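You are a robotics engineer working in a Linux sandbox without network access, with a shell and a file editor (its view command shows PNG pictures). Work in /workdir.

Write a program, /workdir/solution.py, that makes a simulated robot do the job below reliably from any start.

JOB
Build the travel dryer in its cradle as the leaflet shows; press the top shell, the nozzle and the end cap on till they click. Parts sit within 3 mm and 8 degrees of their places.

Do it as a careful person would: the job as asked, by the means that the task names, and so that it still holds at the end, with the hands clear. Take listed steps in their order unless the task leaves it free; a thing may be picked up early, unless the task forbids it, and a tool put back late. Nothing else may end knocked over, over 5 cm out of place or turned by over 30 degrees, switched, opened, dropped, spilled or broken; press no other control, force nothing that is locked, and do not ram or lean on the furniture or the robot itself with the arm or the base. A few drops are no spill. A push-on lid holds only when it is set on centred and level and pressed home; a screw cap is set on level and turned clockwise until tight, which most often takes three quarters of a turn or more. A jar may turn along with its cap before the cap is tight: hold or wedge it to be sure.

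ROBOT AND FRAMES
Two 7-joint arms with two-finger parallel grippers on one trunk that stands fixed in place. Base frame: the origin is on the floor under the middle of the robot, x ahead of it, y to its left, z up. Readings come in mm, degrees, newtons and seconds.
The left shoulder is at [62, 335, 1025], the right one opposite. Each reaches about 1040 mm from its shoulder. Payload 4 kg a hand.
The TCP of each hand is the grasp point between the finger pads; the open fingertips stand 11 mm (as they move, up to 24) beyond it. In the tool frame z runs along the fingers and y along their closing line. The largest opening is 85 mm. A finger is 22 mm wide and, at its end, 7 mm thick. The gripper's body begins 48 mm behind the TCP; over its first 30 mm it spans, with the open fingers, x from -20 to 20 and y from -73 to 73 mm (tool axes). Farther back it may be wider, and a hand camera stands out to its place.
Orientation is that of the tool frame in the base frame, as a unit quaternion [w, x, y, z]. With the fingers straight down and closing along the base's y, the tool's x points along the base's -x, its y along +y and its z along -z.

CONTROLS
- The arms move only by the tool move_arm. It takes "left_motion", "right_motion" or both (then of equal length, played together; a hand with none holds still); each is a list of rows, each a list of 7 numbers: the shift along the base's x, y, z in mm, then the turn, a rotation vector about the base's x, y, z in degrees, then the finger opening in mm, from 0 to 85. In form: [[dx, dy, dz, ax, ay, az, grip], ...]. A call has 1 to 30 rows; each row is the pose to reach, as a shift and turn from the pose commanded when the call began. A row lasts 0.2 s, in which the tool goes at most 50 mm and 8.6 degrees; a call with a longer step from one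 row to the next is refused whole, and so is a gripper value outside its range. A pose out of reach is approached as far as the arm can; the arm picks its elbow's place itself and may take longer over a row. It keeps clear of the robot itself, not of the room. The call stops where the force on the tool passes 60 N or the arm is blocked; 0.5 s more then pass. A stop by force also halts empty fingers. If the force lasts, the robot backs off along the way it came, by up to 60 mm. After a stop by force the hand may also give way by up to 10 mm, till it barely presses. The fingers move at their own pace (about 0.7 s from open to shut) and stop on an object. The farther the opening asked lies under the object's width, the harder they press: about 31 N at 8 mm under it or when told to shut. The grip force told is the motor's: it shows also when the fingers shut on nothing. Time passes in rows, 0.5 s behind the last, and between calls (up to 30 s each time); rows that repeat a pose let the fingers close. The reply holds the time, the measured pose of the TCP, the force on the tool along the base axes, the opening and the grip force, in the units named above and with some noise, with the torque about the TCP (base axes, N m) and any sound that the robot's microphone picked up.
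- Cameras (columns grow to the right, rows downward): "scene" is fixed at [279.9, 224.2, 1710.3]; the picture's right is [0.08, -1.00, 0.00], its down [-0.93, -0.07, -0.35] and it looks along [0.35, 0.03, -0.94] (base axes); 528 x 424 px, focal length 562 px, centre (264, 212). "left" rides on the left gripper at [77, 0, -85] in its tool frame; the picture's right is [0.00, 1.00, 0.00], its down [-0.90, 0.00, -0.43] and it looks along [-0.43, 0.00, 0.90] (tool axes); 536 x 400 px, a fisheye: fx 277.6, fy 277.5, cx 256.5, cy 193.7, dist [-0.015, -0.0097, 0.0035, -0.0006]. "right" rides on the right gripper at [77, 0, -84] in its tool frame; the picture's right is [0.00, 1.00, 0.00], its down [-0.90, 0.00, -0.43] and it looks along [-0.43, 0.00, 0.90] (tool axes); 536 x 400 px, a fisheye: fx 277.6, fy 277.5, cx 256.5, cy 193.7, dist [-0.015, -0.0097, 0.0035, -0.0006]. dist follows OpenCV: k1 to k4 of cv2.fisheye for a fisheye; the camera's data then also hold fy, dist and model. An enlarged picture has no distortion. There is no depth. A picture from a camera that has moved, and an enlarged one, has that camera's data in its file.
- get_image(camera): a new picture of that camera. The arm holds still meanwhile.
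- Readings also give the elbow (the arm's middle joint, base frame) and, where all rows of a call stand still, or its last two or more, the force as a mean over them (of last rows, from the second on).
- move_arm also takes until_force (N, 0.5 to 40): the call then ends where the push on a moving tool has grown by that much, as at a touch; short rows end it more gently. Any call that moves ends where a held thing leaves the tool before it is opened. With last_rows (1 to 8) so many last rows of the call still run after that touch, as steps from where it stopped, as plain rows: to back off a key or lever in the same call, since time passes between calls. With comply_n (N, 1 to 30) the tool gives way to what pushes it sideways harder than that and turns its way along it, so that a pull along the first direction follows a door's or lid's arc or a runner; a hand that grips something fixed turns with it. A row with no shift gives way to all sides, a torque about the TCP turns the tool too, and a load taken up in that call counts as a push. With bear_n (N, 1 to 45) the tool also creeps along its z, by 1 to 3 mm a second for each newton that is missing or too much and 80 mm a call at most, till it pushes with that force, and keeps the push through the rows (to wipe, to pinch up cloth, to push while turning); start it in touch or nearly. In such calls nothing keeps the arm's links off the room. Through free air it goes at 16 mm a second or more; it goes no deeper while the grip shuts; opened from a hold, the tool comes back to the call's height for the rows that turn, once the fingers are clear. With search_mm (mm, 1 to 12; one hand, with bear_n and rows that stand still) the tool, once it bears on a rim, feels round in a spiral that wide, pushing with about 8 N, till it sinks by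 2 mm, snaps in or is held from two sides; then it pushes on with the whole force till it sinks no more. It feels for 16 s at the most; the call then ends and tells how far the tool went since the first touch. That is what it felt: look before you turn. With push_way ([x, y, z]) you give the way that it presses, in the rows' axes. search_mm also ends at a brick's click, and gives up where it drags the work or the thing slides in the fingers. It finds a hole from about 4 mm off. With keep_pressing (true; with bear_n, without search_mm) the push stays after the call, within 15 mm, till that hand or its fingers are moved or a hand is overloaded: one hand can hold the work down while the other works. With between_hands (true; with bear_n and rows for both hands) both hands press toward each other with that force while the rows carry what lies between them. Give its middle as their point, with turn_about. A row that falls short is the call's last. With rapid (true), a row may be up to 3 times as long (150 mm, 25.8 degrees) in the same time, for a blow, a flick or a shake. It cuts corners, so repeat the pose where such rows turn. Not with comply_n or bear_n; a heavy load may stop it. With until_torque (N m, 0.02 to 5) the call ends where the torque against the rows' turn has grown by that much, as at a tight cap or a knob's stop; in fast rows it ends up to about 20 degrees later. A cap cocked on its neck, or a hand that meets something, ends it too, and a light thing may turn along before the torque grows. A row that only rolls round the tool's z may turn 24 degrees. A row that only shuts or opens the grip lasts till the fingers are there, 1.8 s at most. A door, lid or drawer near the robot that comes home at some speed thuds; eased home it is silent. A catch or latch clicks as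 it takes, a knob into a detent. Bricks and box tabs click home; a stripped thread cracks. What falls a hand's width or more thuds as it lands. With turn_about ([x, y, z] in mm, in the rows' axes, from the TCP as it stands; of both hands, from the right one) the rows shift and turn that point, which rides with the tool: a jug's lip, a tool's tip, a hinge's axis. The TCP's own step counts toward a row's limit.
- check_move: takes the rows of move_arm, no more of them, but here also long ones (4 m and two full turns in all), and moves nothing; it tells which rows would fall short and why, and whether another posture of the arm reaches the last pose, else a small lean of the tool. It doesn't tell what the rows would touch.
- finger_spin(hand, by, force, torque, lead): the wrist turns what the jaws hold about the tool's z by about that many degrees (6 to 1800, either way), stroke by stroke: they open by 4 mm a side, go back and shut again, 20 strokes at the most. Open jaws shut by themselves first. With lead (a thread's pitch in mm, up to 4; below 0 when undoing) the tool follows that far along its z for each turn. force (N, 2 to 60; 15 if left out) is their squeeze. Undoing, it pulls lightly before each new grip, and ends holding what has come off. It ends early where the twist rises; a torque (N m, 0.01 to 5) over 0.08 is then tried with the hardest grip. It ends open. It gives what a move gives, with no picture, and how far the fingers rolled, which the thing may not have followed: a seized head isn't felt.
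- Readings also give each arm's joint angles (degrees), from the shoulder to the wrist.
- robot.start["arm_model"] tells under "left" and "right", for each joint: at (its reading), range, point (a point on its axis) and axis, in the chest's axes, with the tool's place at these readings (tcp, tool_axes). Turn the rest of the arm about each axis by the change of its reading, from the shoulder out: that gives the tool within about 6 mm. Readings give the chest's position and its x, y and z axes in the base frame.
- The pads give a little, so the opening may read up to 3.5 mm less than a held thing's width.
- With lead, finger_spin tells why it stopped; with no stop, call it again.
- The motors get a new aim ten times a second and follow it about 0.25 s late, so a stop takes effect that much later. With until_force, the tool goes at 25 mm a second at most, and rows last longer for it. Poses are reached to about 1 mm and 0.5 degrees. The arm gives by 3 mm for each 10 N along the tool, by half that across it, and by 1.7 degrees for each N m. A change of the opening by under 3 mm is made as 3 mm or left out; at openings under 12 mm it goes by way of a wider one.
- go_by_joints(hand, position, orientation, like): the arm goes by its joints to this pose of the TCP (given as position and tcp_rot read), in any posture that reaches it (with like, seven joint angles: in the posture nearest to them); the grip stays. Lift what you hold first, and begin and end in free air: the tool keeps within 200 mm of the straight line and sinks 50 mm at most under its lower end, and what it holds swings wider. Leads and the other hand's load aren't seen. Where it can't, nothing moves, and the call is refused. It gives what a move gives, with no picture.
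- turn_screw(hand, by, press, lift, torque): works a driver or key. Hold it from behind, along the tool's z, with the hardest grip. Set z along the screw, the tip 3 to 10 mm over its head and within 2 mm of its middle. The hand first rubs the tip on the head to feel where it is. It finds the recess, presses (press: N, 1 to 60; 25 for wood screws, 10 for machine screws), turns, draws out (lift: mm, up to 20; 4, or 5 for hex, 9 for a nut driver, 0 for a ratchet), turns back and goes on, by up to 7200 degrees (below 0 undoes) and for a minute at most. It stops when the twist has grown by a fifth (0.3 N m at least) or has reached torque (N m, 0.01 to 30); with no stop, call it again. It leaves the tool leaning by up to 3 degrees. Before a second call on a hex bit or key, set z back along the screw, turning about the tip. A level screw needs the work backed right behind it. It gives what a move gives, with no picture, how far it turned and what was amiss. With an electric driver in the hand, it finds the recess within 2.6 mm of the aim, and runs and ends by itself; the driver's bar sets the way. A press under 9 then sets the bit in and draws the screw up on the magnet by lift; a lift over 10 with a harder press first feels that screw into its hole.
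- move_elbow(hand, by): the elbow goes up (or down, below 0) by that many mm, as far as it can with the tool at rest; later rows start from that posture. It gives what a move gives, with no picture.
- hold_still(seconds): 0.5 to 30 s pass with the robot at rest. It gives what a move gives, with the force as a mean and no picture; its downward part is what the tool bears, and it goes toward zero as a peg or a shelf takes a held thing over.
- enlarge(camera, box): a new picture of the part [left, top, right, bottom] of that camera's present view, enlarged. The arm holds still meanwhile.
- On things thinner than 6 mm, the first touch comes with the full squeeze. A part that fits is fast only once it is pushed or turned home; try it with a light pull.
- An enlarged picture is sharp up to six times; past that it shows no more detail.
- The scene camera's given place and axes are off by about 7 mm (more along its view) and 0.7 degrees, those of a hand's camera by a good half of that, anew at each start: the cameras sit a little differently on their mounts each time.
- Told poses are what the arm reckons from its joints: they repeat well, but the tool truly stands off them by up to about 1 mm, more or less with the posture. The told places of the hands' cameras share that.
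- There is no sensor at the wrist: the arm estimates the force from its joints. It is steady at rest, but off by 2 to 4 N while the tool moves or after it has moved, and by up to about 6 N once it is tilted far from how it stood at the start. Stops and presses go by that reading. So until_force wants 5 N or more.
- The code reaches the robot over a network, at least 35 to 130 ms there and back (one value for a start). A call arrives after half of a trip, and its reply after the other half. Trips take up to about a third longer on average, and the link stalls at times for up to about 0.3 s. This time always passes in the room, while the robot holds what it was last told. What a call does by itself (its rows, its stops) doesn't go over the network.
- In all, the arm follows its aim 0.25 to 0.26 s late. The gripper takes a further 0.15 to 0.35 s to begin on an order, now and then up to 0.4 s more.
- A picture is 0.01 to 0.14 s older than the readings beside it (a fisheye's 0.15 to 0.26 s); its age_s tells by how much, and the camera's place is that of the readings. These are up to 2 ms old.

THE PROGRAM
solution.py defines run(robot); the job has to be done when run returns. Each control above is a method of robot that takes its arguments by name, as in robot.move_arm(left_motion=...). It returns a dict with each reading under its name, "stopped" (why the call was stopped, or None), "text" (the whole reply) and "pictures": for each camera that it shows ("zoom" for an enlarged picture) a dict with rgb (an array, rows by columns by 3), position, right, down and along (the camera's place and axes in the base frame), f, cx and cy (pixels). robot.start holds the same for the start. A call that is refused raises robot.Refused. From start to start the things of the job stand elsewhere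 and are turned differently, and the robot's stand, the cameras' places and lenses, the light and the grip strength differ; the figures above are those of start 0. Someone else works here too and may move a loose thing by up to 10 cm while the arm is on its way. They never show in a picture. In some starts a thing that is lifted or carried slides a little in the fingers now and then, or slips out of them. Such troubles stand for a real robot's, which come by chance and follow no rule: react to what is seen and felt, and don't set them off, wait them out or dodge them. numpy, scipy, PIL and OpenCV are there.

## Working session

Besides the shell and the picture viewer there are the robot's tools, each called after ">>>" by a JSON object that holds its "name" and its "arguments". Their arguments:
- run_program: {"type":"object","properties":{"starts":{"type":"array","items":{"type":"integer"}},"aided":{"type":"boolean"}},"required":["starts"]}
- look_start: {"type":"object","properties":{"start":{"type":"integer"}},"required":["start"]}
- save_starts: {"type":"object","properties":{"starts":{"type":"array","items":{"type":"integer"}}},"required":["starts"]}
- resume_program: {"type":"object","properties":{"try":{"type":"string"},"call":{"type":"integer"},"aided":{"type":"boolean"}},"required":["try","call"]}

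Start 0 reads:
clock: 0.0
left_position: [426.1, 446.4, 1100.2]
left_tcp_rot: [0.001, -0.001, 1.0, 0.0]
left_wrist_force: [0.0, 0.0, 0.0]
left_wrist_torque: [0.0, 0.0, 0.0]
left_grip_width: 85.2
left_gripper_force: 0.1
left_joint angles: [26.1, 12.8, 56.3, 87.1, -10.7, 85.7, -149.8]
left_elbow: [151.9, 293.9, 1434.0]
right_position: [376.1, -9.7, 1006.9]
right_tcp_rot: [0.0, 0.001, 1.0, 0.0]
right_wrist_force: [0.0, 0.0, 0.0]
right_wrist_torque: [0.0, 0.0, 0.0]
right_grip_width: 85.2
right_gripper_force: 0.0
right_joint angles: [44.3, 21.3, -1.3, 87.4, 0.5, 71.3, 134.3]
right_elbow: [173.1, -226.8, 1417.0]
chest position: [-0.0, -0.1, 1024.7]
chest axes: [[1.0, -0.0004, 0.0], [0.0004, 1.0, 0.0], [0.0, 0.0, 1.0]]
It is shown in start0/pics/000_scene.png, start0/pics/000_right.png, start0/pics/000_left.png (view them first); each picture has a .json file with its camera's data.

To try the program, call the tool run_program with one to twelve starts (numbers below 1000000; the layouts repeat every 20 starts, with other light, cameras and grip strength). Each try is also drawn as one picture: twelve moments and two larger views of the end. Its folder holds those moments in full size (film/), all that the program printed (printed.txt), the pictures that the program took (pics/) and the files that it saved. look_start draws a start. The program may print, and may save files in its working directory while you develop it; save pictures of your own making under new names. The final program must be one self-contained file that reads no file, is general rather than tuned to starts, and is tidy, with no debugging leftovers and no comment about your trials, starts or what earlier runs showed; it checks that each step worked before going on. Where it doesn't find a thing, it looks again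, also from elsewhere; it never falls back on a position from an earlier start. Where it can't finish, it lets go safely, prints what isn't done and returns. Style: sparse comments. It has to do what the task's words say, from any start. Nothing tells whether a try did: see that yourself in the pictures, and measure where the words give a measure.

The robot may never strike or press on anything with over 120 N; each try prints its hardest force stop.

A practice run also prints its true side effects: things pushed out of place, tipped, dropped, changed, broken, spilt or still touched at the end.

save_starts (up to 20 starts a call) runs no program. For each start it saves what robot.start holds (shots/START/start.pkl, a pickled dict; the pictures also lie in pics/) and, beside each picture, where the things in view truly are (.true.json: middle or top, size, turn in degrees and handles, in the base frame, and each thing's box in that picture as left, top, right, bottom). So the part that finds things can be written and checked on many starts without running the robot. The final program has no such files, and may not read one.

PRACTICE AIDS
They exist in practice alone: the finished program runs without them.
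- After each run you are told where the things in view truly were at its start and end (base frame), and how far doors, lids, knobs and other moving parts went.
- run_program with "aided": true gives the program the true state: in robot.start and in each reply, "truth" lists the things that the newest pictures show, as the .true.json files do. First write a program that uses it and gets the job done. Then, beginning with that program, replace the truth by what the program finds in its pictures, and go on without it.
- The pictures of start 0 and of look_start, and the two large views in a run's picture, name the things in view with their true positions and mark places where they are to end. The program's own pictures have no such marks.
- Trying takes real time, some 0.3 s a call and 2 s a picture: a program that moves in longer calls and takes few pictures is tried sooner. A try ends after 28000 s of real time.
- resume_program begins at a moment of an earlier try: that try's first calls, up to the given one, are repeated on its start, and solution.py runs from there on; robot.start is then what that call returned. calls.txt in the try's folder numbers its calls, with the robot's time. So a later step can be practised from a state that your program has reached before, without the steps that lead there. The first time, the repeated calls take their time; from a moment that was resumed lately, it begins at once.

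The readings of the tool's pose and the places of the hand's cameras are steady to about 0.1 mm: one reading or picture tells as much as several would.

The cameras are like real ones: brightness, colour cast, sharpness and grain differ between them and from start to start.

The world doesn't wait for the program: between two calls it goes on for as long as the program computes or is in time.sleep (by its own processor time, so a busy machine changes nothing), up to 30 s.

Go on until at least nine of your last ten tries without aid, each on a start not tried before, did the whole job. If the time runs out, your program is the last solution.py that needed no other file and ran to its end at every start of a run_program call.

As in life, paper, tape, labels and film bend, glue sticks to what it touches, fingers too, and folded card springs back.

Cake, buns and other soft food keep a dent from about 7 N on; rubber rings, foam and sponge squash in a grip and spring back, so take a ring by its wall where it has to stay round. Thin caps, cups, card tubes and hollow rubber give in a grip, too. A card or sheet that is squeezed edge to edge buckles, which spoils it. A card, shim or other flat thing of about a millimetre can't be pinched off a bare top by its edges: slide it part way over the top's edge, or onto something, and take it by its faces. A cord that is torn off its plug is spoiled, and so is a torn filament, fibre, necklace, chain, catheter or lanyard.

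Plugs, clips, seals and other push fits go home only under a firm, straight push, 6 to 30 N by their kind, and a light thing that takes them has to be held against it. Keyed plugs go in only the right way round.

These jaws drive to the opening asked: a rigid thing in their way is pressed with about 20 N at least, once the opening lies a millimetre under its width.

```bash
cd /workdir; ls -laR . | head -50; for f in start0/pics/*.json; do echo $f; cat $f; echo; done; nproc; free -g; python3 -V; pip list 2>/dev/null
```

```text
.:
total 16
drwxr-xr-x  4 agent agent 4096 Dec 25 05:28 .
drwxr-xr-x 22 root  root  4096 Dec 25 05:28 ..
drwxr-xr-x  2 agent agent 4096 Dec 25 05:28 pics
drwxr-xr-x  3 agent agent 4096 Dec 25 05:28 start0

./pics:
total 8
drwxr-xr-x 2 agent agent 4096 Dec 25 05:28 .
drwxr-xr-x 4 agent agent 4096 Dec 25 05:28 ..

./start0:
total 12
drwxr-xr-x 3 agent agent 4096 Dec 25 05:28 .
drwxr-xr-x 4 agent agent 4096 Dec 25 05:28 ..
drwxr-xr-x 2 agent agent 4096 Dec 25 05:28 pics

./start0/pics:
total 1028
drwxr-xr-x 2 agent agent   4096 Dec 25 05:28 .
drwxr-xr-x 3 agent agent   4096 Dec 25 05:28 ..
-rw-r--r-- 1 agent agent    270 Jan  1  1970 000_left.json
-rw-r--r-- 1 agent agent 347192 Jan  1  1970 000_left.png
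-rw-r--r-- 1 agent agent    269 Jan  1  1970 000_right.json
-rw-r--r-- 1 agent agent 318595 Jan  1  1970 000_right.png
-rw-r--r-- 1 agent agent    196 Jan  1  1970 000_scene.json
-rw-r--r-- 1 agent agent 360466 Jan  1  1970 000_scene.png
start0/pics/000_left.json
{"position": [348.9, 445.4, 1184.0], "right": [-0.0035, 1.0, 0.0013], "down": [0.9018, 0.0026, 0.4322], "along": [0.4322, 0.0027, -0.9018], "f": 277.6, "cx": 256.5, "cy": 193.7, "fy": 277.5, "dist": [-0.015, -0.0097, 0.0035, -0.0006], "model": "fisheye", "age_s": 0.213}
start0/pics/000_right.json
{"position": [299.2, -10.7, 1090.2], "right": [-0.0011, 1.0, 0.002], "down": [0.9022, 0.0001, 0.4313], "along": [0.4313, 0.0022, -0.9022], "f": 277.6, "cx": 256.5, "cy": 193.7, "fy": 277.5, "dist": [-0.015, -0.0097, 0.0035, -0.0006], "model": "fisheye", "age_s": 0.161}
start0/pics/000_scene.json
{"position": [279.9, 224.2, 1710.3], "right": [0.0791, -0.9969, 0.0], "down": [-0.9345, -0.0741, -0.3482], "along": [0.3471, 0.0275, -0.9374], "f": 562.0, "cx": 264.0, "cy": 212.0, "age_s": 0.086}
2
               total        used        free      shared  buff/cache   available
Mem:               3           0           3           0           0           3
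Swap:              0           0           0
Python 3.13.15
```

View /workdir/start0/pics/000_scene.png

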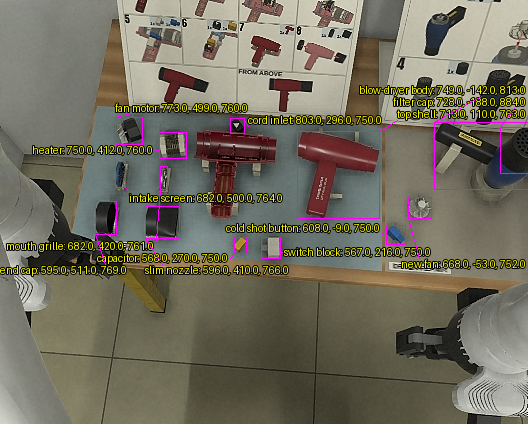

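View /workdir/start0/pics/000_right.png

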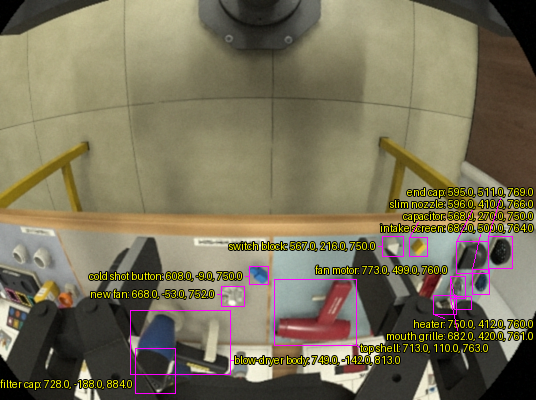

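View /workdir/start0/pics/000_left.png

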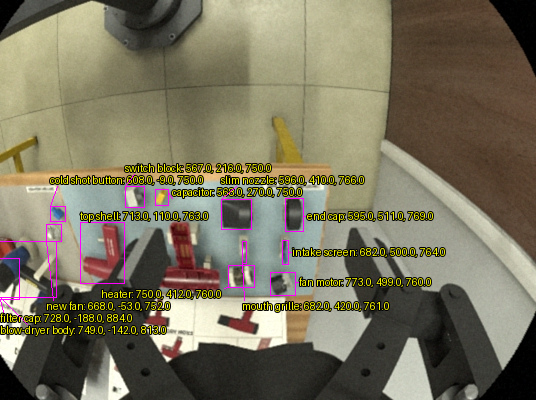

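>>> {"name": "save_starts", "arguments": {"starts": [0,1,2,3,4,5,6,7,8,9,10,11,12,13,14,15,16,17,18,19]}}

```text
shots/0: start.pkl, pics/000_scene.true.json, pics/000_right.true.json, pics/000_left.true.json
shots/1: start.pkl, pics/000_scene.true.json, pics/000_right.true.json, pics/000_left.true.json
shots/2: start.pkl, pics/000_scene.true.json, pics/000_right.true.json, pics/000_left.true.json
shots/3: start.pkl, pics/000_scene.true.json, pics/000_right.true.json, pics/000_left.true.json
shots/4: start.pkl, pics/000_scene.true.json, pics/000_right.true.json, pics/000_left.true.json
shots/5: start.pkl, pics/000_scene.true.json, pics/000_right.true.json, pics/000_left.true.json
shots/6: start.pkl, pics/000_scene.true.json, pics/000_right.true.json, pics/000_left.true.json
shots/7: start.pkl, pics/000_scene.true.json, pics/000_right.true.json, pics/000_left.true.json
shots/8: start.pkl, pics/000_scene.true.json, pics/000_right.true.json, pics/000_left.true.json
shots/9: start.pkl, pics/000_scene.true.json, pics/000_right.true.json, pics/000_left.true.json
shots/10: start.pkl, pics/000_scene.true.json, pics/000_right.true.json, pics/000_left.true.json
shots/11: start.pkl, pics/000_scene.true.json, pics/000_right.true.json, pics/000_left.true.json
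shots/12: start.pkl, pics/000_scene.true.json, pics/000_right.true.json, pics/000_left.true.json
shots/13: start.pkl, pics/000_scene.true.json, pics/000_right.true.json, pics/000_left.true.json
shots/14: start.pkl, pics/000_scene.true.json, pics/000_right.true.json, pics/000_left.true.json
shots/15: start.pkl, pics/000_scene.true.json, pics/000_right.true.json, pics/000_left.true.json
shots/16: start.pkl, pics/000_scene.true.json, pics/000_right.true.json, pics/000_left.true.json
shots/17: start.pkl, pics/000_scene.true.json, pics/000_right.true.json, pics/000_left.true.json
shots/18: start.pkl, pics/000_scene.true.json, pics/000_right.true.json, pics/000_left.true.json
shots/19: start.pkl, pics/000_scene.true.json, pics/000_right.true.json, pics/000_left.true.json
```

```bash
cd /workdir; ls -la shots/0 shots/0/pics; cat shots/0/pics/000_scene.true.json; echo; python3 -c "
import pickle
s=pickle.load(open('shots/0/start.pkl','rb'))
for k,v in s.items():
    if k=='pictures':
        for c,p in v.items(): print(c,{a:(b if a!='rgb' else b.shape) for a,b in p.items()})
    else: print(k,':',v)
"; python3 -c "import cv2,scipy,numpy,PIL;print(cv2.__version__,scipy.__version__,numpy.__version__,PIL.__version__)"; which gcc g++ cc clang; python3 -c "import matplotlib" ; python3 -c "import mujoco"; python3 -c "import torch"
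```

```text
shots/0:
total 1932
drwxr-xr-x  3 agent agent    4096 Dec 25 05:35 .
drwxr-xr-x 22 agent agent    4096 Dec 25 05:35 ..
drwxr-xr-x  2 agent agent    4096 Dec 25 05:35 pics
-rw-r--r--  1 agent agent 1962904 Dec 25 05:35 start.pkl

shots/0/pics:
total 1028
drwxr-xr-x 2 agent agent   4096 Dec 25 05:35 .
drwxr-xr-x 3 agent agent   4096 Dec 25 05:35 ..
-rw-r--r-- 1 agent agent    270 Jan  1  1970 000_left.json
-rw-r--r-- 1 agent agent 347517 Jan  1  1970 000_left.png
-rw-r--r-- 1 agent agent   2367 Jan  1  1970 000_left.true.json
-rw-r--r-- 1 agent agent    269 Jan  1  1970 000_right.json
-rw-r--r-- 1 agent agent 314522 Jan  1  1970 000_right.png
-rw-r--r-- 1 agent agent   2375 Jan  1  1970 000_right.true.json
-rw-r--r-- 1 agent agent    196 Jan  1  1970 000_scene.json
-rw-r--r-- 1 agent agent 352967 Jan  1  1970 000_scene.png
-rw-r--r-- 1 agent agent   2403 Jan  1  1970 000_scene.true.json
{"time_s": 0.0, "things": [{"name": "heater", "centre": [750.0, 412.0, 760.0], "size": [40.0, 40.0, 44.0], "yaw": -168.0, "tilt": 90, "foot_top_z": [740.0, 780.0], "box": [159, 132, 186, 158]}, {"name": "fan motor", "centre": [773.0, 499.0, 760.0], "size": [40.0, 40.0, 38.0], "yaw": -85.0, "tilt": 90, "foot_top_z": [740.0, 780.0], "box": [115, 117, 142, 144]}, {"name": "mouth grille", "centre": [682.0, 420.0, 761.0], "size": [42.0, 42.0, 5.0], "yaw": 0.0, "tilt": 90, "foot_top_z": [739.0, 783.0], "box": [160, 166, 167, 189]}, {"name": "intake screen", "centre": [682.0, 500.0, 764.0], "size": [47.0, 47.0, 5.0], "yaw": 0.0, "tilt": 90, "foot_top_z": [739.0, 788.0], "box": [115, 161, 125, 187]}, {"name": "cold shot button", "centre": [608.0, -9.0, 750.0], "size": [32.0, 13.0, 21.0], "yaw": -133.0, "tilt": 0, "foot_top_z": [740.0, 761.0], "box": [386, 225, 405, 244]}, {"name": "switch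 block", "centre": [567.0, 216.0, 750.0], "size": [32.0, 34.0, 21.0], "yaw": 95.0, "tilt": 0, "foot_top_z": [740.0, 761.0], "box": [261, 237, 280, 258]}, {"name": "capacitor", "centre": [568.0, 270.0, 750.0], "size": [22.0, 12.0, 21.0], "yaw": -33.0, "tilt": 0, "foot_top_z": [740.0, 761.0], "box": [234, 237, 246, 253]}, {"name": "cord inlet", "centre": [803.0, 296.0, 750.0], "size": [24.0, 16.0, 21.0], "yaw": 40.0, "tilt": 0, "foot_top_z": [740.0, 761.0], "box": [230, 118, 244, 133]}, {"name": "top shell", "centre": [713.0, 110.0, 763.0], "size": [148.0, 166.0, 30.0], "yaw": -100.0, "tilt": 0, "foot_top_z": [748.0, 778.0], "box": [297, 131, 379, 218]}, {"name": "slim nozzle", "centre": [596.0, 410.0, 766.0], "size": [52.0, 54.0, 50.0], "yaw": 90.0, "tilt": 90, "foot_top_z": [740.0, 793.0], "box": [145, 206, 179, 238]}, {"name": "end cap", "centre": [595.0, 511.0, 769.0], "size": [57.0, 57.0, 22.0], "yaw": 180.0, "tilt": 90, "foot_top_z": [739.0, 798.0], "box": [95, 201, 116, 234]}, {"name": "new fan", "centre": [668.0, -53.0, 752.0], "size": [39.0, 39.0, 24.0], "yaw": -90.0, "tilt": 0, "foot_top_z": [740.0, 764.0], "box": [408, 197, 431, 218]}, {"name": "filter cap", "centre": [728.0, -188.0, 884.0], "size": [59.0, 59.0, 52.0], "yaw": -25.0, "tilt": 0, "foot_top_z": [858.0, 910.0], "box": [500, 127, 528, 173]}, {"name": "blow-dryer body", "centre": [749.0, -142.0, 813.0], "size": [68.0, 170.0, 146.0], "yaw": -25.0, "tilt": 0, "foot_top_z": [740.0, 886.0], "box": [434, 122, 528, 189]}]}
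stopped : None
text : clock: 0.0
left_position: [426.1, 446.4, 1100.2]
left_tcp_rot: [0.001, -0.001, 1.0, 0.0]
left_wrist_force: [0.0, 0.0, 0.0]
left_wrist_torque: [0.0, 0.0, 0.0]
left_grip_width: 85.2
left_gripper_force: 0.1
left_joint angles: [26.1, 12.8, 56.3, 87.1, -10.7, 85.7, -149.8]
left_elbow: [151.9, 293.9, 1434.0]
right_position: [376.1, -9.7, 1006.9]
right_tcp_rot: [0.0, 0.001, 1.0, 0.0]
right_wrist_force: [0.0, 0.0, 0.0]
right_wrist_torque: [0.0, 0.0, 0.0]
right_grip_width: 85.2
right_gripper_force: 0.0
right_joint angles: [44.3, 21.3, -1.3, 87.4, 0.5, 71.3, 134.3]
right_elbow: [173.1, -226.8, 1417.0]
chest position: [-0.0, -0.1, 1024.7]
chest axes: [[1.0, -0.0004, 0.0], [0.0004, 1.0, 0.0], [0.0, 0.0, 1.0]]
clock : 0.0
left_position : [426.1, 446.4, 1100.2]
left_tcp_rot : [0.001, -0.001, 1.0, 0.0]
left_wrist_force : [0.0, 0.0, 0.0]
left_wrist_torque : [0.0, 0.0, 0.0]
left_grip_width : 85.2
left_gripper_force : 0.1
left_joint angles : [26.1, 12.8, 56.3, 87.1, -10.7, 85.7, -149.8]
left_elbow : [151.9, 293.9, 1434.0]
right_position : [376.1, -9.7, 1006.9]
right_tcp_rot : [0.0, 0.001, 1.0, 0.0]
right_wrist_force : [0.0, 0.0, 0.0]
right_wrist_torque : [0.0, 0.0, 0.0]
right_grip_width : 85.2
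right_gripper_force : 0.0
right_joint angles : [44.3, 21.3, -1.3, 87.4, 0.5, 71.3, 134.3]
right_elbow : [173.1, -226.8, 1417.0]
chest position : [-0.0, -0.1, 1024.7]
chest axes : [[1.0, -0.0004, 0.0], [0.0004, 1.0, 0.0], [0.0, 0.0, 1.0]]
scene {'position': array([ 279.9,  224.2, 1710.3]), 'right': array([ 0.0791, -0.9969,  0.    ]), 'down': array([-0.9345, -0.0741, -0.3482]), 'along': array([ 0.3471,  0.0275, -0.9374]), 'f': 562.0, 'cx': 264.0, 'cy': 212.0, 'age_s': 0.086, 'rgb': (424, 528, 3)}
right {'position': array([ 299.2,  -10.7, 1090.2]), 'right': array([-0.0011,  1.    ,  0.002 ]), 'down': array([9.022e-01, 1.000e-04, 4.313e-01]), 'along': array([ 0.4313,  0.0022, -0.9022]), 'f': 277.6, 'cx': 256.5, 'cy': 193.7, 'fy': 277.5, 'dist': array([-0.015 , -0.0097,  0.0035, -0.0006]), 'model': 'fisheye', 'age_s': 0.161, 'rgb': (400, 536, 3)}
left {'position': array([ 348.9,  445.4, 1184. ]), 'right': array([-0.0035,  1.    ,  0.0013]), 'down': array([0.9018, 0.0026, 0.4322]), 'along': array([ 0.4322,  0.0027, -0.9018]), 'f': 277.6, 'cx': 256.5, 'cy': 193.7, 'fy': 277.5, 'dist': array([-0.015 , -0.0097,  0.0035, -0.0006]), 'model': 'fisheye', 'age_s': 0.213, 'rgb': (400, 536, 3)}
arm_model : {'left': {'at': [26.09, 12.75, 56.31, 87.13, -10.67, 85.74, -149.78], 'range': [[-175.0, 175.0], [-126.0, 126.0], [-175.0, 175.0], [2.0, 145.0], [-175.0, 175.0], [-117.0, 117.0], [-175.0, 175.0]], 'point': [[60.0, 330.0, -128.4], [62.4, 334.8, 0.0], [106.9, 320.1, 205.2], [151.7, 294.2, 409.2], [334.2, 393.8, 392.7], [425.4, 447.0, 384.9], [425.7, 446.8, 217.5]], 'axis': [[0.0, 0.0, -1.0], [0.4398, 0.8981, 0.0], [0.1983, -0.0971, 0.9753], [-0.4848, 0.8551, 0.1837], [0.8607, 0.5037, -0.0735], [-0.5052, 0.863, -0.001], [0.0012, -0.0004, -1.0]], 'slides': [False, False, False, False, False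, False, False], 'tcp': [425.9, 446.7, 75.4], 'tool_axes': [[-1.0, -0.0021, -0.0012], [-0.0021, 1.0, -0.0004], [0.0012, -0.0004, -1.0]]}, 'right': {'at': [44.35, 21.26, -1.26, 87.44, 0.47, 71.28, 134.3], 'range': [[-175.0, 175.0], [-126.0, 126.0], [-175.0, 175.0], [2.0, 145.0], [-175.0, 175.0], [-117.0, 117.0], [-175.0, 175.0]], 'point': [[60.0, -330.0, -128.4], [63.8, -333.8, 0.0], [122.8, -285.1, 196.1], [172.8, -227.3, 392.2], [306.2, -81.6, 325.4], [376.2, -9.6, 291.4], [376.1, -9.4, 124.0]], 'axis': [[0.0, 0.0, 1.0], [-0.699, 0.7151, 0.0], [-0.2594, -0.2535, -0.9319], [-0.7135, 0.7006, 0.008], [-0.6618, -0.6777, 0.3205], [-0.7154, 0.6988, 0.0002], [-0.0001, -0.0005, 1.0]], 'slides': [False, False, False, False, False, False, False], 'tcp': [376.1, -9.4, -18.1], 'tool_axes': [[-1.0, 0.0005, -0.0001], [0.0005, 1.0, 0.0005], [0.0001, 0.0005, -1.0]]}}
4.12.0 1.16.1 2.3.5 12.3.0which: no gcc in (/usr/local/sbin:/usr/local/bin:/usr/sbin:/usr/bin:/sbin:/bin)
which: no g++ in (/usr/local/sbin:/usr/local/bin:/usr/sbin:/usr/bin:/sbin:/bin)
which: no cc in (/usr/local/sbin:/usr/local/bin:/usr/sbin:/usr/bin:/sbin:/bin)
which: no clang in (/usr/local/sbin:/usr/local/bin:/usr/sbin:/usr/bin:/sbin:/bin)
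Traceback (most recent call last):
  File "<string>", line 1, in <module>
    import matplotlib
ModuleNotFoundError: No module named 'matplotlib'
Traceback (most recent call last):
  File "<string>", line 1, in <module>
    import torch
ModuleNotFoundError: No module named 'torch'
```

```bash
cd /workdir; mkdir -p v; python3 -c "
import cv2,numpy as np
for g in range(0,20,6):
    ims=[cv2.imread(f'shots/{i}/pics/000_scene.png') for i in range(g,min(g+6,20))]
    while len(ims)<6: ims.append(ims[0]*0)
    cv2.imwrite(f'v/sc{g}.png',np.vstack([np.hstack(ims[:3]),np.hstack(ims[3:])]))
"
python3 - <<'E'
import json,pickle
for i in range(20):
    s=pickle.load(open(f'/workdir/shots/{i}/start.pkl','rb'))
    print('==',i,s['left_position'],s['right_position'],s['pictures']['scene']['position'],s['chest position'])
    th={}
    for c in ['scene','left','right']:
        for t in json.load(open(f'/workdir/shots/{i}/pics/000_{c}.true.json'))['things']: th[t['name']]=t
    if i<5:
        for t in th.values(): print('  ',t['name'],t['centre'],t['size'],t['yaw'],t['tilt'],t['foot_top_z'])
    else: print(sorted(th))
E
```

```text
== 0 [426.1, 446.4, 1100.2] [376.1, -9.7, 1006.9] [ 279.9  224.2 1710.3] [-0.0, -0.1, 1024.7]
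   heater [750.0, 412.0, 760.0] [40.0, 40.0, 44.0] -168.0 90 [740.0, 780.0]
   fan motor [773.0, 499.0, 760.0] [40.0, 40.0, 38.0] -85.0 90 [740.0, 780.0]
   mouth grille [682.0, 420.0, 761.0] [42.0, 42.0, 5.0] 0.0 90 [739.0, 783.0]
   intake screen [682.0, 500.0, 764.0] [47.0, 47.0, 5.0] 0.0 90 [739.0, 788.0]
   cold shot button [608.0, -9.0, 750.0] [32.0, 13.0, 21.0] -133.0 0 [740.0, 761.0]
   switch block [567.0, 216.0, 750.0] [32.0, 34.0, 21.0] 95.0 0 [740.0, 761.0]
   capacitor [568.0, 270.0, 750.0] [22.0, 12.0, 21.0] -33.0 0 [740.0, 761.0]
   cord inlet [803.0, 296.0, 750.0] [24.0, 16.0, 21.0] 40.0 0 [740.0, 761.0]
   top shell [713.0, 110.0, 763.0] [148.0, 166.0, 30.0] -100.0 0 [748.0, 778.0]
   slim nozzle [596.0, 410.0, 766.0] [52.0, 54.0, 50.0] 90.0 90 [740.0, 793.0]
   end cap [595.0, 511.0, 769.0] [57.0, 57.0, 22.0] 180.0 90 [739.0, 798.0]
   new fan [668.0, -53.0, 752.0] [39.0, 39.0, 24.0] -90.0 0 [740.0, 764.0]
   filter cap [728.0, -188.0, 884.0] [59.0, 59.0, 52.0] -25.0 0 [858.0, 910.0]
   blow-dryer body [749.0, -142.0, 813.0] [68.0, 170.0, 146.0] -25.0 0 [740.0, 886.0]
== 1 [448.8, 307.3, 1084.6] [485.7, -540.4, 1036.6] [ 333.3  -40.1 1924.5] [0.0, -0.1, 1024.8]
   heater [756.0, 403.0, 760.0] [40.0, 40.0, 44.0] -159.0 90 [740.0, 780.0]
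   fan motor [790.0, 475.0, 760.0] [40.0, 40.0, 38.0] -79.0 90 [740.0, 780.0]
   mouth grille [682.0, 370.0, 761.0] [42.0, 42.0, 5.0] 0.0 90 [739.0, 783.0]
   intake screen [682.0, 450.0, 764.0] [47.0, 47.0, 5.0] 0.0 90 [739.0, 788.0]
   cold shot button [615.0, -80.0, 750.0] [32.0, 13.0, 21.0] -176.0 0 [740.0, 761.0]
   switch block [559.0, 145.0, 750.0] [32.0, 34.0, 21.0] 84.0 0 [740.0, 761.0]
   capacitor [620.0, -14.0, 750.0] [22.0, 12.0, 21.0] -62.0 0 [740.0, 761.0]
   cord inlet [583.0, 61.0, 750.0] [24.0, 16.0, 21.0] 150.0 0 [740.0, 761.0]
   top shell [730.0, 48.0, 763.0] [148.0, 166.0, 30.0] -90.0 0 [748.0, 778.0]
   slim nozzle [596.0, 360.0, 766.0] [52.0, 54.0, 50.0] 90.0 90 [740.0, 793.0]
   end cap [595.0, 461.0, 769.0] [57.0, 57.0, 22.0] 180.0 90 [739.0, 798.0]
   square lotion bottle [708.0, -533.0, 779.0] [34.0, 34.0, 78.0] -82.0 0 [740.0, 818.0]
   little funnel [703.0, -466.0, 762.0] [35.0, 35.0, 44.0] -90.0 0 [740.0, 784.0]
   kit caddy [738.0, -671.0, 754.0] [170.0, 116.0, 28.0] -90.0 0 [740.0, 768.0]
   square spray bottle [788.0, -533.0, 779.0] [34.0, 34.0, 78.0] -82.0 0 [740.0, 818.0]
   square shampoo bottle [788.0, -466.0, 779.0] [34.0, 34.0, 78.0] -82.0 0 [740.0, 818.0]
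== 2 [494.5, 399.1, 1026.4] [374.8, -34.0, 1026.1] [ 373.8  -55.2 1721.1] [0.0, -0.1, 1024.9]
   heater [757.0, 365.0, 760.0] [40.0, 40.0, 44.0] 176.0 90 [740.0, 780.0]
   fan motor [825.0, 482.0, 760.0] [40.0, 40.0, 38.0] -107.0 90 [740.0, 780.0]
   mouth grille [682.0, 370.0, 761.0] [42.0, 42.0, 5.0] 0.0 90 [739.0, 783.0]
   intake screen [682.0, 450.0, 764.0] [47.0, 47.0, 5.0] 0.0 90 [739.0, 788.0]
   cold shot button [579.0, -29.0, 750.0] [32.0, 13.0, 21.0] -77.0 0 [740.0, 761.0]
   switch block [570.0, 87.0, 750.0] [32.0, 34.0, 21.0] 125.0 0 [740.0, 761.0]
   capacitor [554.0, 234.0, 750.0] [22.0, 12.0, 21.0] 53.0 0 [740.0, 761.0]
   cord inlet [818.0, 235.0, 750.0] [24.0, 16.0, 21.0] -66.0 0 [740.0, 761.0]
   top shell [731.0, 69.0, 763.0] [148.0, 166.0, 30.0] -86.0 0 [748.0, 778.0]
   slim nozzle [596.0, 360.0, 766.0] [52.0, 54.0, 50.0] 90.0 90 [740.0, 793.0]
   end cap [595.0, 461.0, 769.0] [57.0, 57.0, 22.0] 180.0 90 [739.0, 798.0]
   bottom shell [690.0, 243.0, 771.0] [148.0, 166.0, 30.0] -90.0 0 [756.0, 786.0]
   new fan [668.0, -103.0, 752.0] [39.0, 39.0, 24.0] -90.0 0 [740.0, 764.0]
   filter cap [728.0, -238.0, 884.0] [59.0, 59.0, 52.0] -25.0 0 [858.0, 910.0]
== 3 [428.9, 458.0, 1062.7] [376.1, 4.0, 1085.2] [ 378.4  259.7 1753.2] [0.1, 0.1, 1024.7]
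   heater [765.0, 425.0, 760.0] [40.0, 40.0, 44.0] 152.0 90 [740.0, 780.0]
   fan motor [830.0, 521.0, 760.0] [40.0, 40.0, 38.0] -130.0 90 [740.0, 780.0]
   mouth grille [682.0, 420.0, 761.0] [42.0, 42.0, 5.0] 0.0 90 [739.0, 783.0]
   intake screen [682.0, 500.0, 764.0] [47.0, 47.0, 5.0] 0.0 90 [739.0, 788.0]
   cold shot button [623.0, 182.0, 750.0] [32.0, 13.0, 21.0] -84.0 0 [740.0, 761.0]
   switch block [568.0, 179.0, 750.0] [32.0, 34.0, 21.0] 60.0 0 [740.0, 761.0]
   capacitor [593.0, 11.0, 750.0] [22.0, 12.0, 21.0] -13.0 0 [740.0, 761.0]
   cord inlet [561.0, 288.0, 750.0] [24.0, 16.0, 21.0] 100.0 0 [740.0, 761.0]
   top shell [730.0, 98.0, 763.0] [148.0, 166.0, 30.0] -90.0 0 [748.0, 778.0]
   slim nozzle [596.0, 410.0, 766.0] [52.0, 54.0, 50.0] 90.0 90 [740.0, 793.0]
   end cap [595.0, 511.0, 769.0] [57.0, 57.0, 22.0] 180.0 90 [739.0, 798.0]
   bottom shell [690.0, 293.0, 771.0] [148.0, 166.0, 30.0] -90.0 0 [756.0, 786.0]
   filter cap [728.0, -188.0, 884.0] [59.0, 59.0, 52.0] -25.0 0 [858.0, 910.0]
   lint basket [728.0, -188.0, 883.0] [46.0, 46.0, 38.0] -90.0 0 [864.0, 903.0]
== 4 [530.3, 546.1, 1031.5] [374.8, 37.2, 1079.3] [ 423.7   79.1 1727.6] [-0.0, -0.1, 1024.7]
   heater [781.0, 482.0, 760.0] [40.0, 40.0, 44.0] 179.0 90 [740.0, 780.0]
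   fan motor [836.0, 578.0, 760.0] [40.0, 40.0, 38.0] -118.0 90 [740.0, 780.0]
   mouth grille [682.0, 470.0, 761.0] [42.0, 42.0, 5.0] 0.0 90 [739.0, 783.0]
   intake screen [682.0, 550.0, 764.0] [47.0, 47.0, 5.0] 0.0 90 [739.0, 788.0]
   cold shot button [683.0, 255.0, 750.0] [32.0, 13.0, 21.0] -94.0 0 [740.0, 761.0]
   switch block [577.0, 178.0, 750.0] [32.0, 34.0, 21.0] -156.0 0 [740.0, 761.0]
   capacitor [613.0, 116.0, 750.0] [22.0, 12.0, 21.0] 12.0 0 [740.0, 761.0]
   cord inlet [559.0, 314.0, 750.0] [24.0, 16.0, 21.0] 19.0 0 [740.0, 761.0]
   top shell [730.0, 148.0, 763.0] [148.0, 166.0, 30.0] -90.0 0 [748.0, 778.0]
   slim nozzle [596.0, 460.0, 766.0] [52.0, 54.0, 50.0] 90.0 90 [740.0, 793.0]
   end cap [595.0, 561.0, 769.0] [57.0, 57.0, 22.0] 180.0 90 [739.0, 798.0]
   bottom shell [690.0, 343.0, 771.0] [148.0, 166.0, 30.0] -90.0 0 [756.0, 786.0]
   filter cap [728.0, -138.0, 884.0] [59.0, 59.0, 52.0] -25.0 0 [858.0, 910.0]
   lint basket [728.0, -138.0, 883.0] [46.0, 46.0, 38.0] -90.0 0 [864.0, 903.0]
   new fan [668.0, -3.0, 752.0] [39.0, 39.0, 24.0] -90.0 0 [740.0, 764.0]
== 5 [339.0, 512.6, 1006.5] [373.7, 43.2, 982.1] [ 416.5  508.3 1744.2] [0.0, 0.1, 1024.9]
['blow-dryer body', 'capacitor', 'cold shot button', 'cord inlet', 'end cap', 'fan motor', 'filter cap', 'heater', 'intake screen', 'mouth grille', 'new fan', 'slim nozzle', 'switch block', 'top shell']
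== 6 [416.6, 521.2, 1111.8] [376.0, -6.6, 1087.3] [ 439.5  263.  1739.4] [-0.0, -0.1, 1024.9]
['capacitor', 'cold shot button', 'cord inlet', 'end cap', 'fan motor', 'filter cap', 'heater', 'intake screen', 'mouth grille', 'slim nozzle', 'switch block', 'top shell']
== 7 [424.5, 443.9, 1093.9] [376.1, 0.4, 1015.1] [ 400.2  236.7 1728. ] [-0.0, -0.2, 1024.7]
['capacitor', 'cold shot button', 'cord inlet', 'end cap', 'fan motor', 'filter cap', 'heater', 'intake screen', 'lint basket', 'mouth grille', 'new fan', 'slim nozzle', 'switch block', 'top shell']
== 8 [474.1, 492.7, 1053.5] [375.7, 23.2, 1075.4] [ 280.7 -391.8 1415.7] [-0.2, -0.2, 1024.9]
['bottom shell', 'capacitor', 'cold shot button', 'cord inlet', 'end cap', 'fan motor', 'heater', 'intake screen', 'mouth grille', 'slim nozzle', 'switch block', 'top shell']
== 9 [450.8, 435.7, 1099.8] [498.2, -513.4, 1050.6] [ 218.8   38.8 1870.4] [-0.1, -0.1, 1025.0]
['capacitor', 'cold shot button', 'cord inlet', 'end cap', 'fan motor', 'heater', 'intake screen', 'kit caddy', 'little funnel', 'mouth grille', 'slim nozzle', 'square lotion bottle', 'square shampoo bottle', 'square spray bottle', 'switch block', 'top shell']
== 10 [419.4, 466.3, 1100.5] [515.7, -466.4, 982.8] [ 301.8 -119.9 1881.1] [0.0, 0.0, 1024.8]
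['capacitor', 'cold shot button', 'cord inlet', 'end cap', 'fan motor', 'heater', 'intake screen', 'kit caddy', 'little funnel', 'mouth grille', 'slim nozzle', 'square lotion bottle', 'square shampoo bottle', 'square spray bottle', 'switch block', 'top shell']
== 11 [414.5, 470.2, 1104.5] [375.6, 12.7, 1056.5] [ 384.1   71.1 1688.7] [0.1, 0.0, 1024.9]
['capacitor', 'cold shot button', 'cord inlet', 'end cap', 'fan motor', 'filter cap', 'heater', 'intake screen', 'mouth grille', 'new fan', 'slim nozzle', 'switch block', 'top shell']
== 12 [446.6, 416.1, 1105.2] [504.4, -498.4, 1091.5] [ 351.4  111.4 1889. ] [-0.1, 0.0, 1024.9]
['capacitor', 'cold shot button', 'cord inlet', 'end cap', 'fan motor', 'filter cap', 'heater', 'intake screen', 'kit caddy', 'little funnel', 'mouth grille', 'slim nozzle', 'square lotion bottle', 'square spray bottle', 'switch block', 'top shell']
== 13 [481.7, 469.7, 1071.8] [506.8, -491.9, 1017.2] [  24.8   30.4 1501.8] [-0.1, -0.0, 1024.8]
['capacitor', 'cold shot button', 'cord inlet', 'end cap', 'fan motor', 'filter cap', 'heater', 'intake screen', 'little funnel', 'mouth grille', 'slim nozzle', 'square lotion bottle', 'square shampoo bottle', 'square spray bottle', 'switch block', 'top shell']
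== 14 [481.5, 518.1, 1058.1] [375.5, 25.8, 1103.1] [ 377.3   70.9 1723.1] [0.1, 0.0, 1024.9]
['bottom shell', 'capacitor', 'cold shot button', 'cord inlet', 'end cap', 'fan motor', 'heater', 'intake screen', 'mouth grille', 'slim nozzle', 'switch block', 'top shell']
== 15 [494.4, 476.5, 1028.0] [375.2, -28.4, 1091.6] [ 441.6  181.3 1739. ] [0.1, 0.1, 1024.8]
['bottom shell', 'capacitor', 'cold shot button', 'cord inlet', 'end cap', 'fan motor', 'heater', 'intake screen', 'mouth grille', 'slim nozzle', 'switch block', 'top shell']
== 16 [480.4, 408.7, 1073.1] [376.4, -0.4, 1082.7] [ 392.1    7.9 1717.5] [0.1, 0.1, 1024.8]
['bottom shell', 'capacitor', 'cold shot button', 'cord inlet', 'end cap', 'fan motor', 'filter cap', 'heater', 'intake screen', 'mouth grille', 'new fan', 'slim nozzle', 'switch block', 'top shell']
== 17 [384.4, 495.6, 1112.3] [373.6, 44.0, 1064.2] [ 445.4  293.2 1721.7] [0.1, -0.0, 1024.8]
['capacitor', 'cold shot button', 'cord inlet', 'end cap', 'fan motor', 'heater', 'intake screen', 'mouth grille', 'new fan', 'slim nozzle', 'switch block', 'top shell']
== 18 [485.5, 575.0, 1028.2] [374.2, 38.2, 1028.3] [ 390.5  424.1 1751.6] [0.1, -0.0, 1024.8]
['blow-dryer body', 'bottom shell', 'capacitor', 'cold shot button', 'cord inlet', 'end cap', 'fan motor', 'filter cap', 'heater', 'intake screen', 'mouth grille', 'new fan', 'slim nozzle', 'switch block', 'top shell']
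== 19 [458.0, 512.1, 1098.5] [458.2, -38.7, 1003.2] [ 436.7  417.4 1747.7] [-0.1, 0.0, 1024.8]
['blow-dryer body', 'capacitor', 'cold shot button', 'cord inlet', 'end cap', 'fan motor', 'filter cap', 'heater', 'intake screen', 'mouth grille', 'new fan', 'slim nozzle', 'switch block', 'top shell']
```

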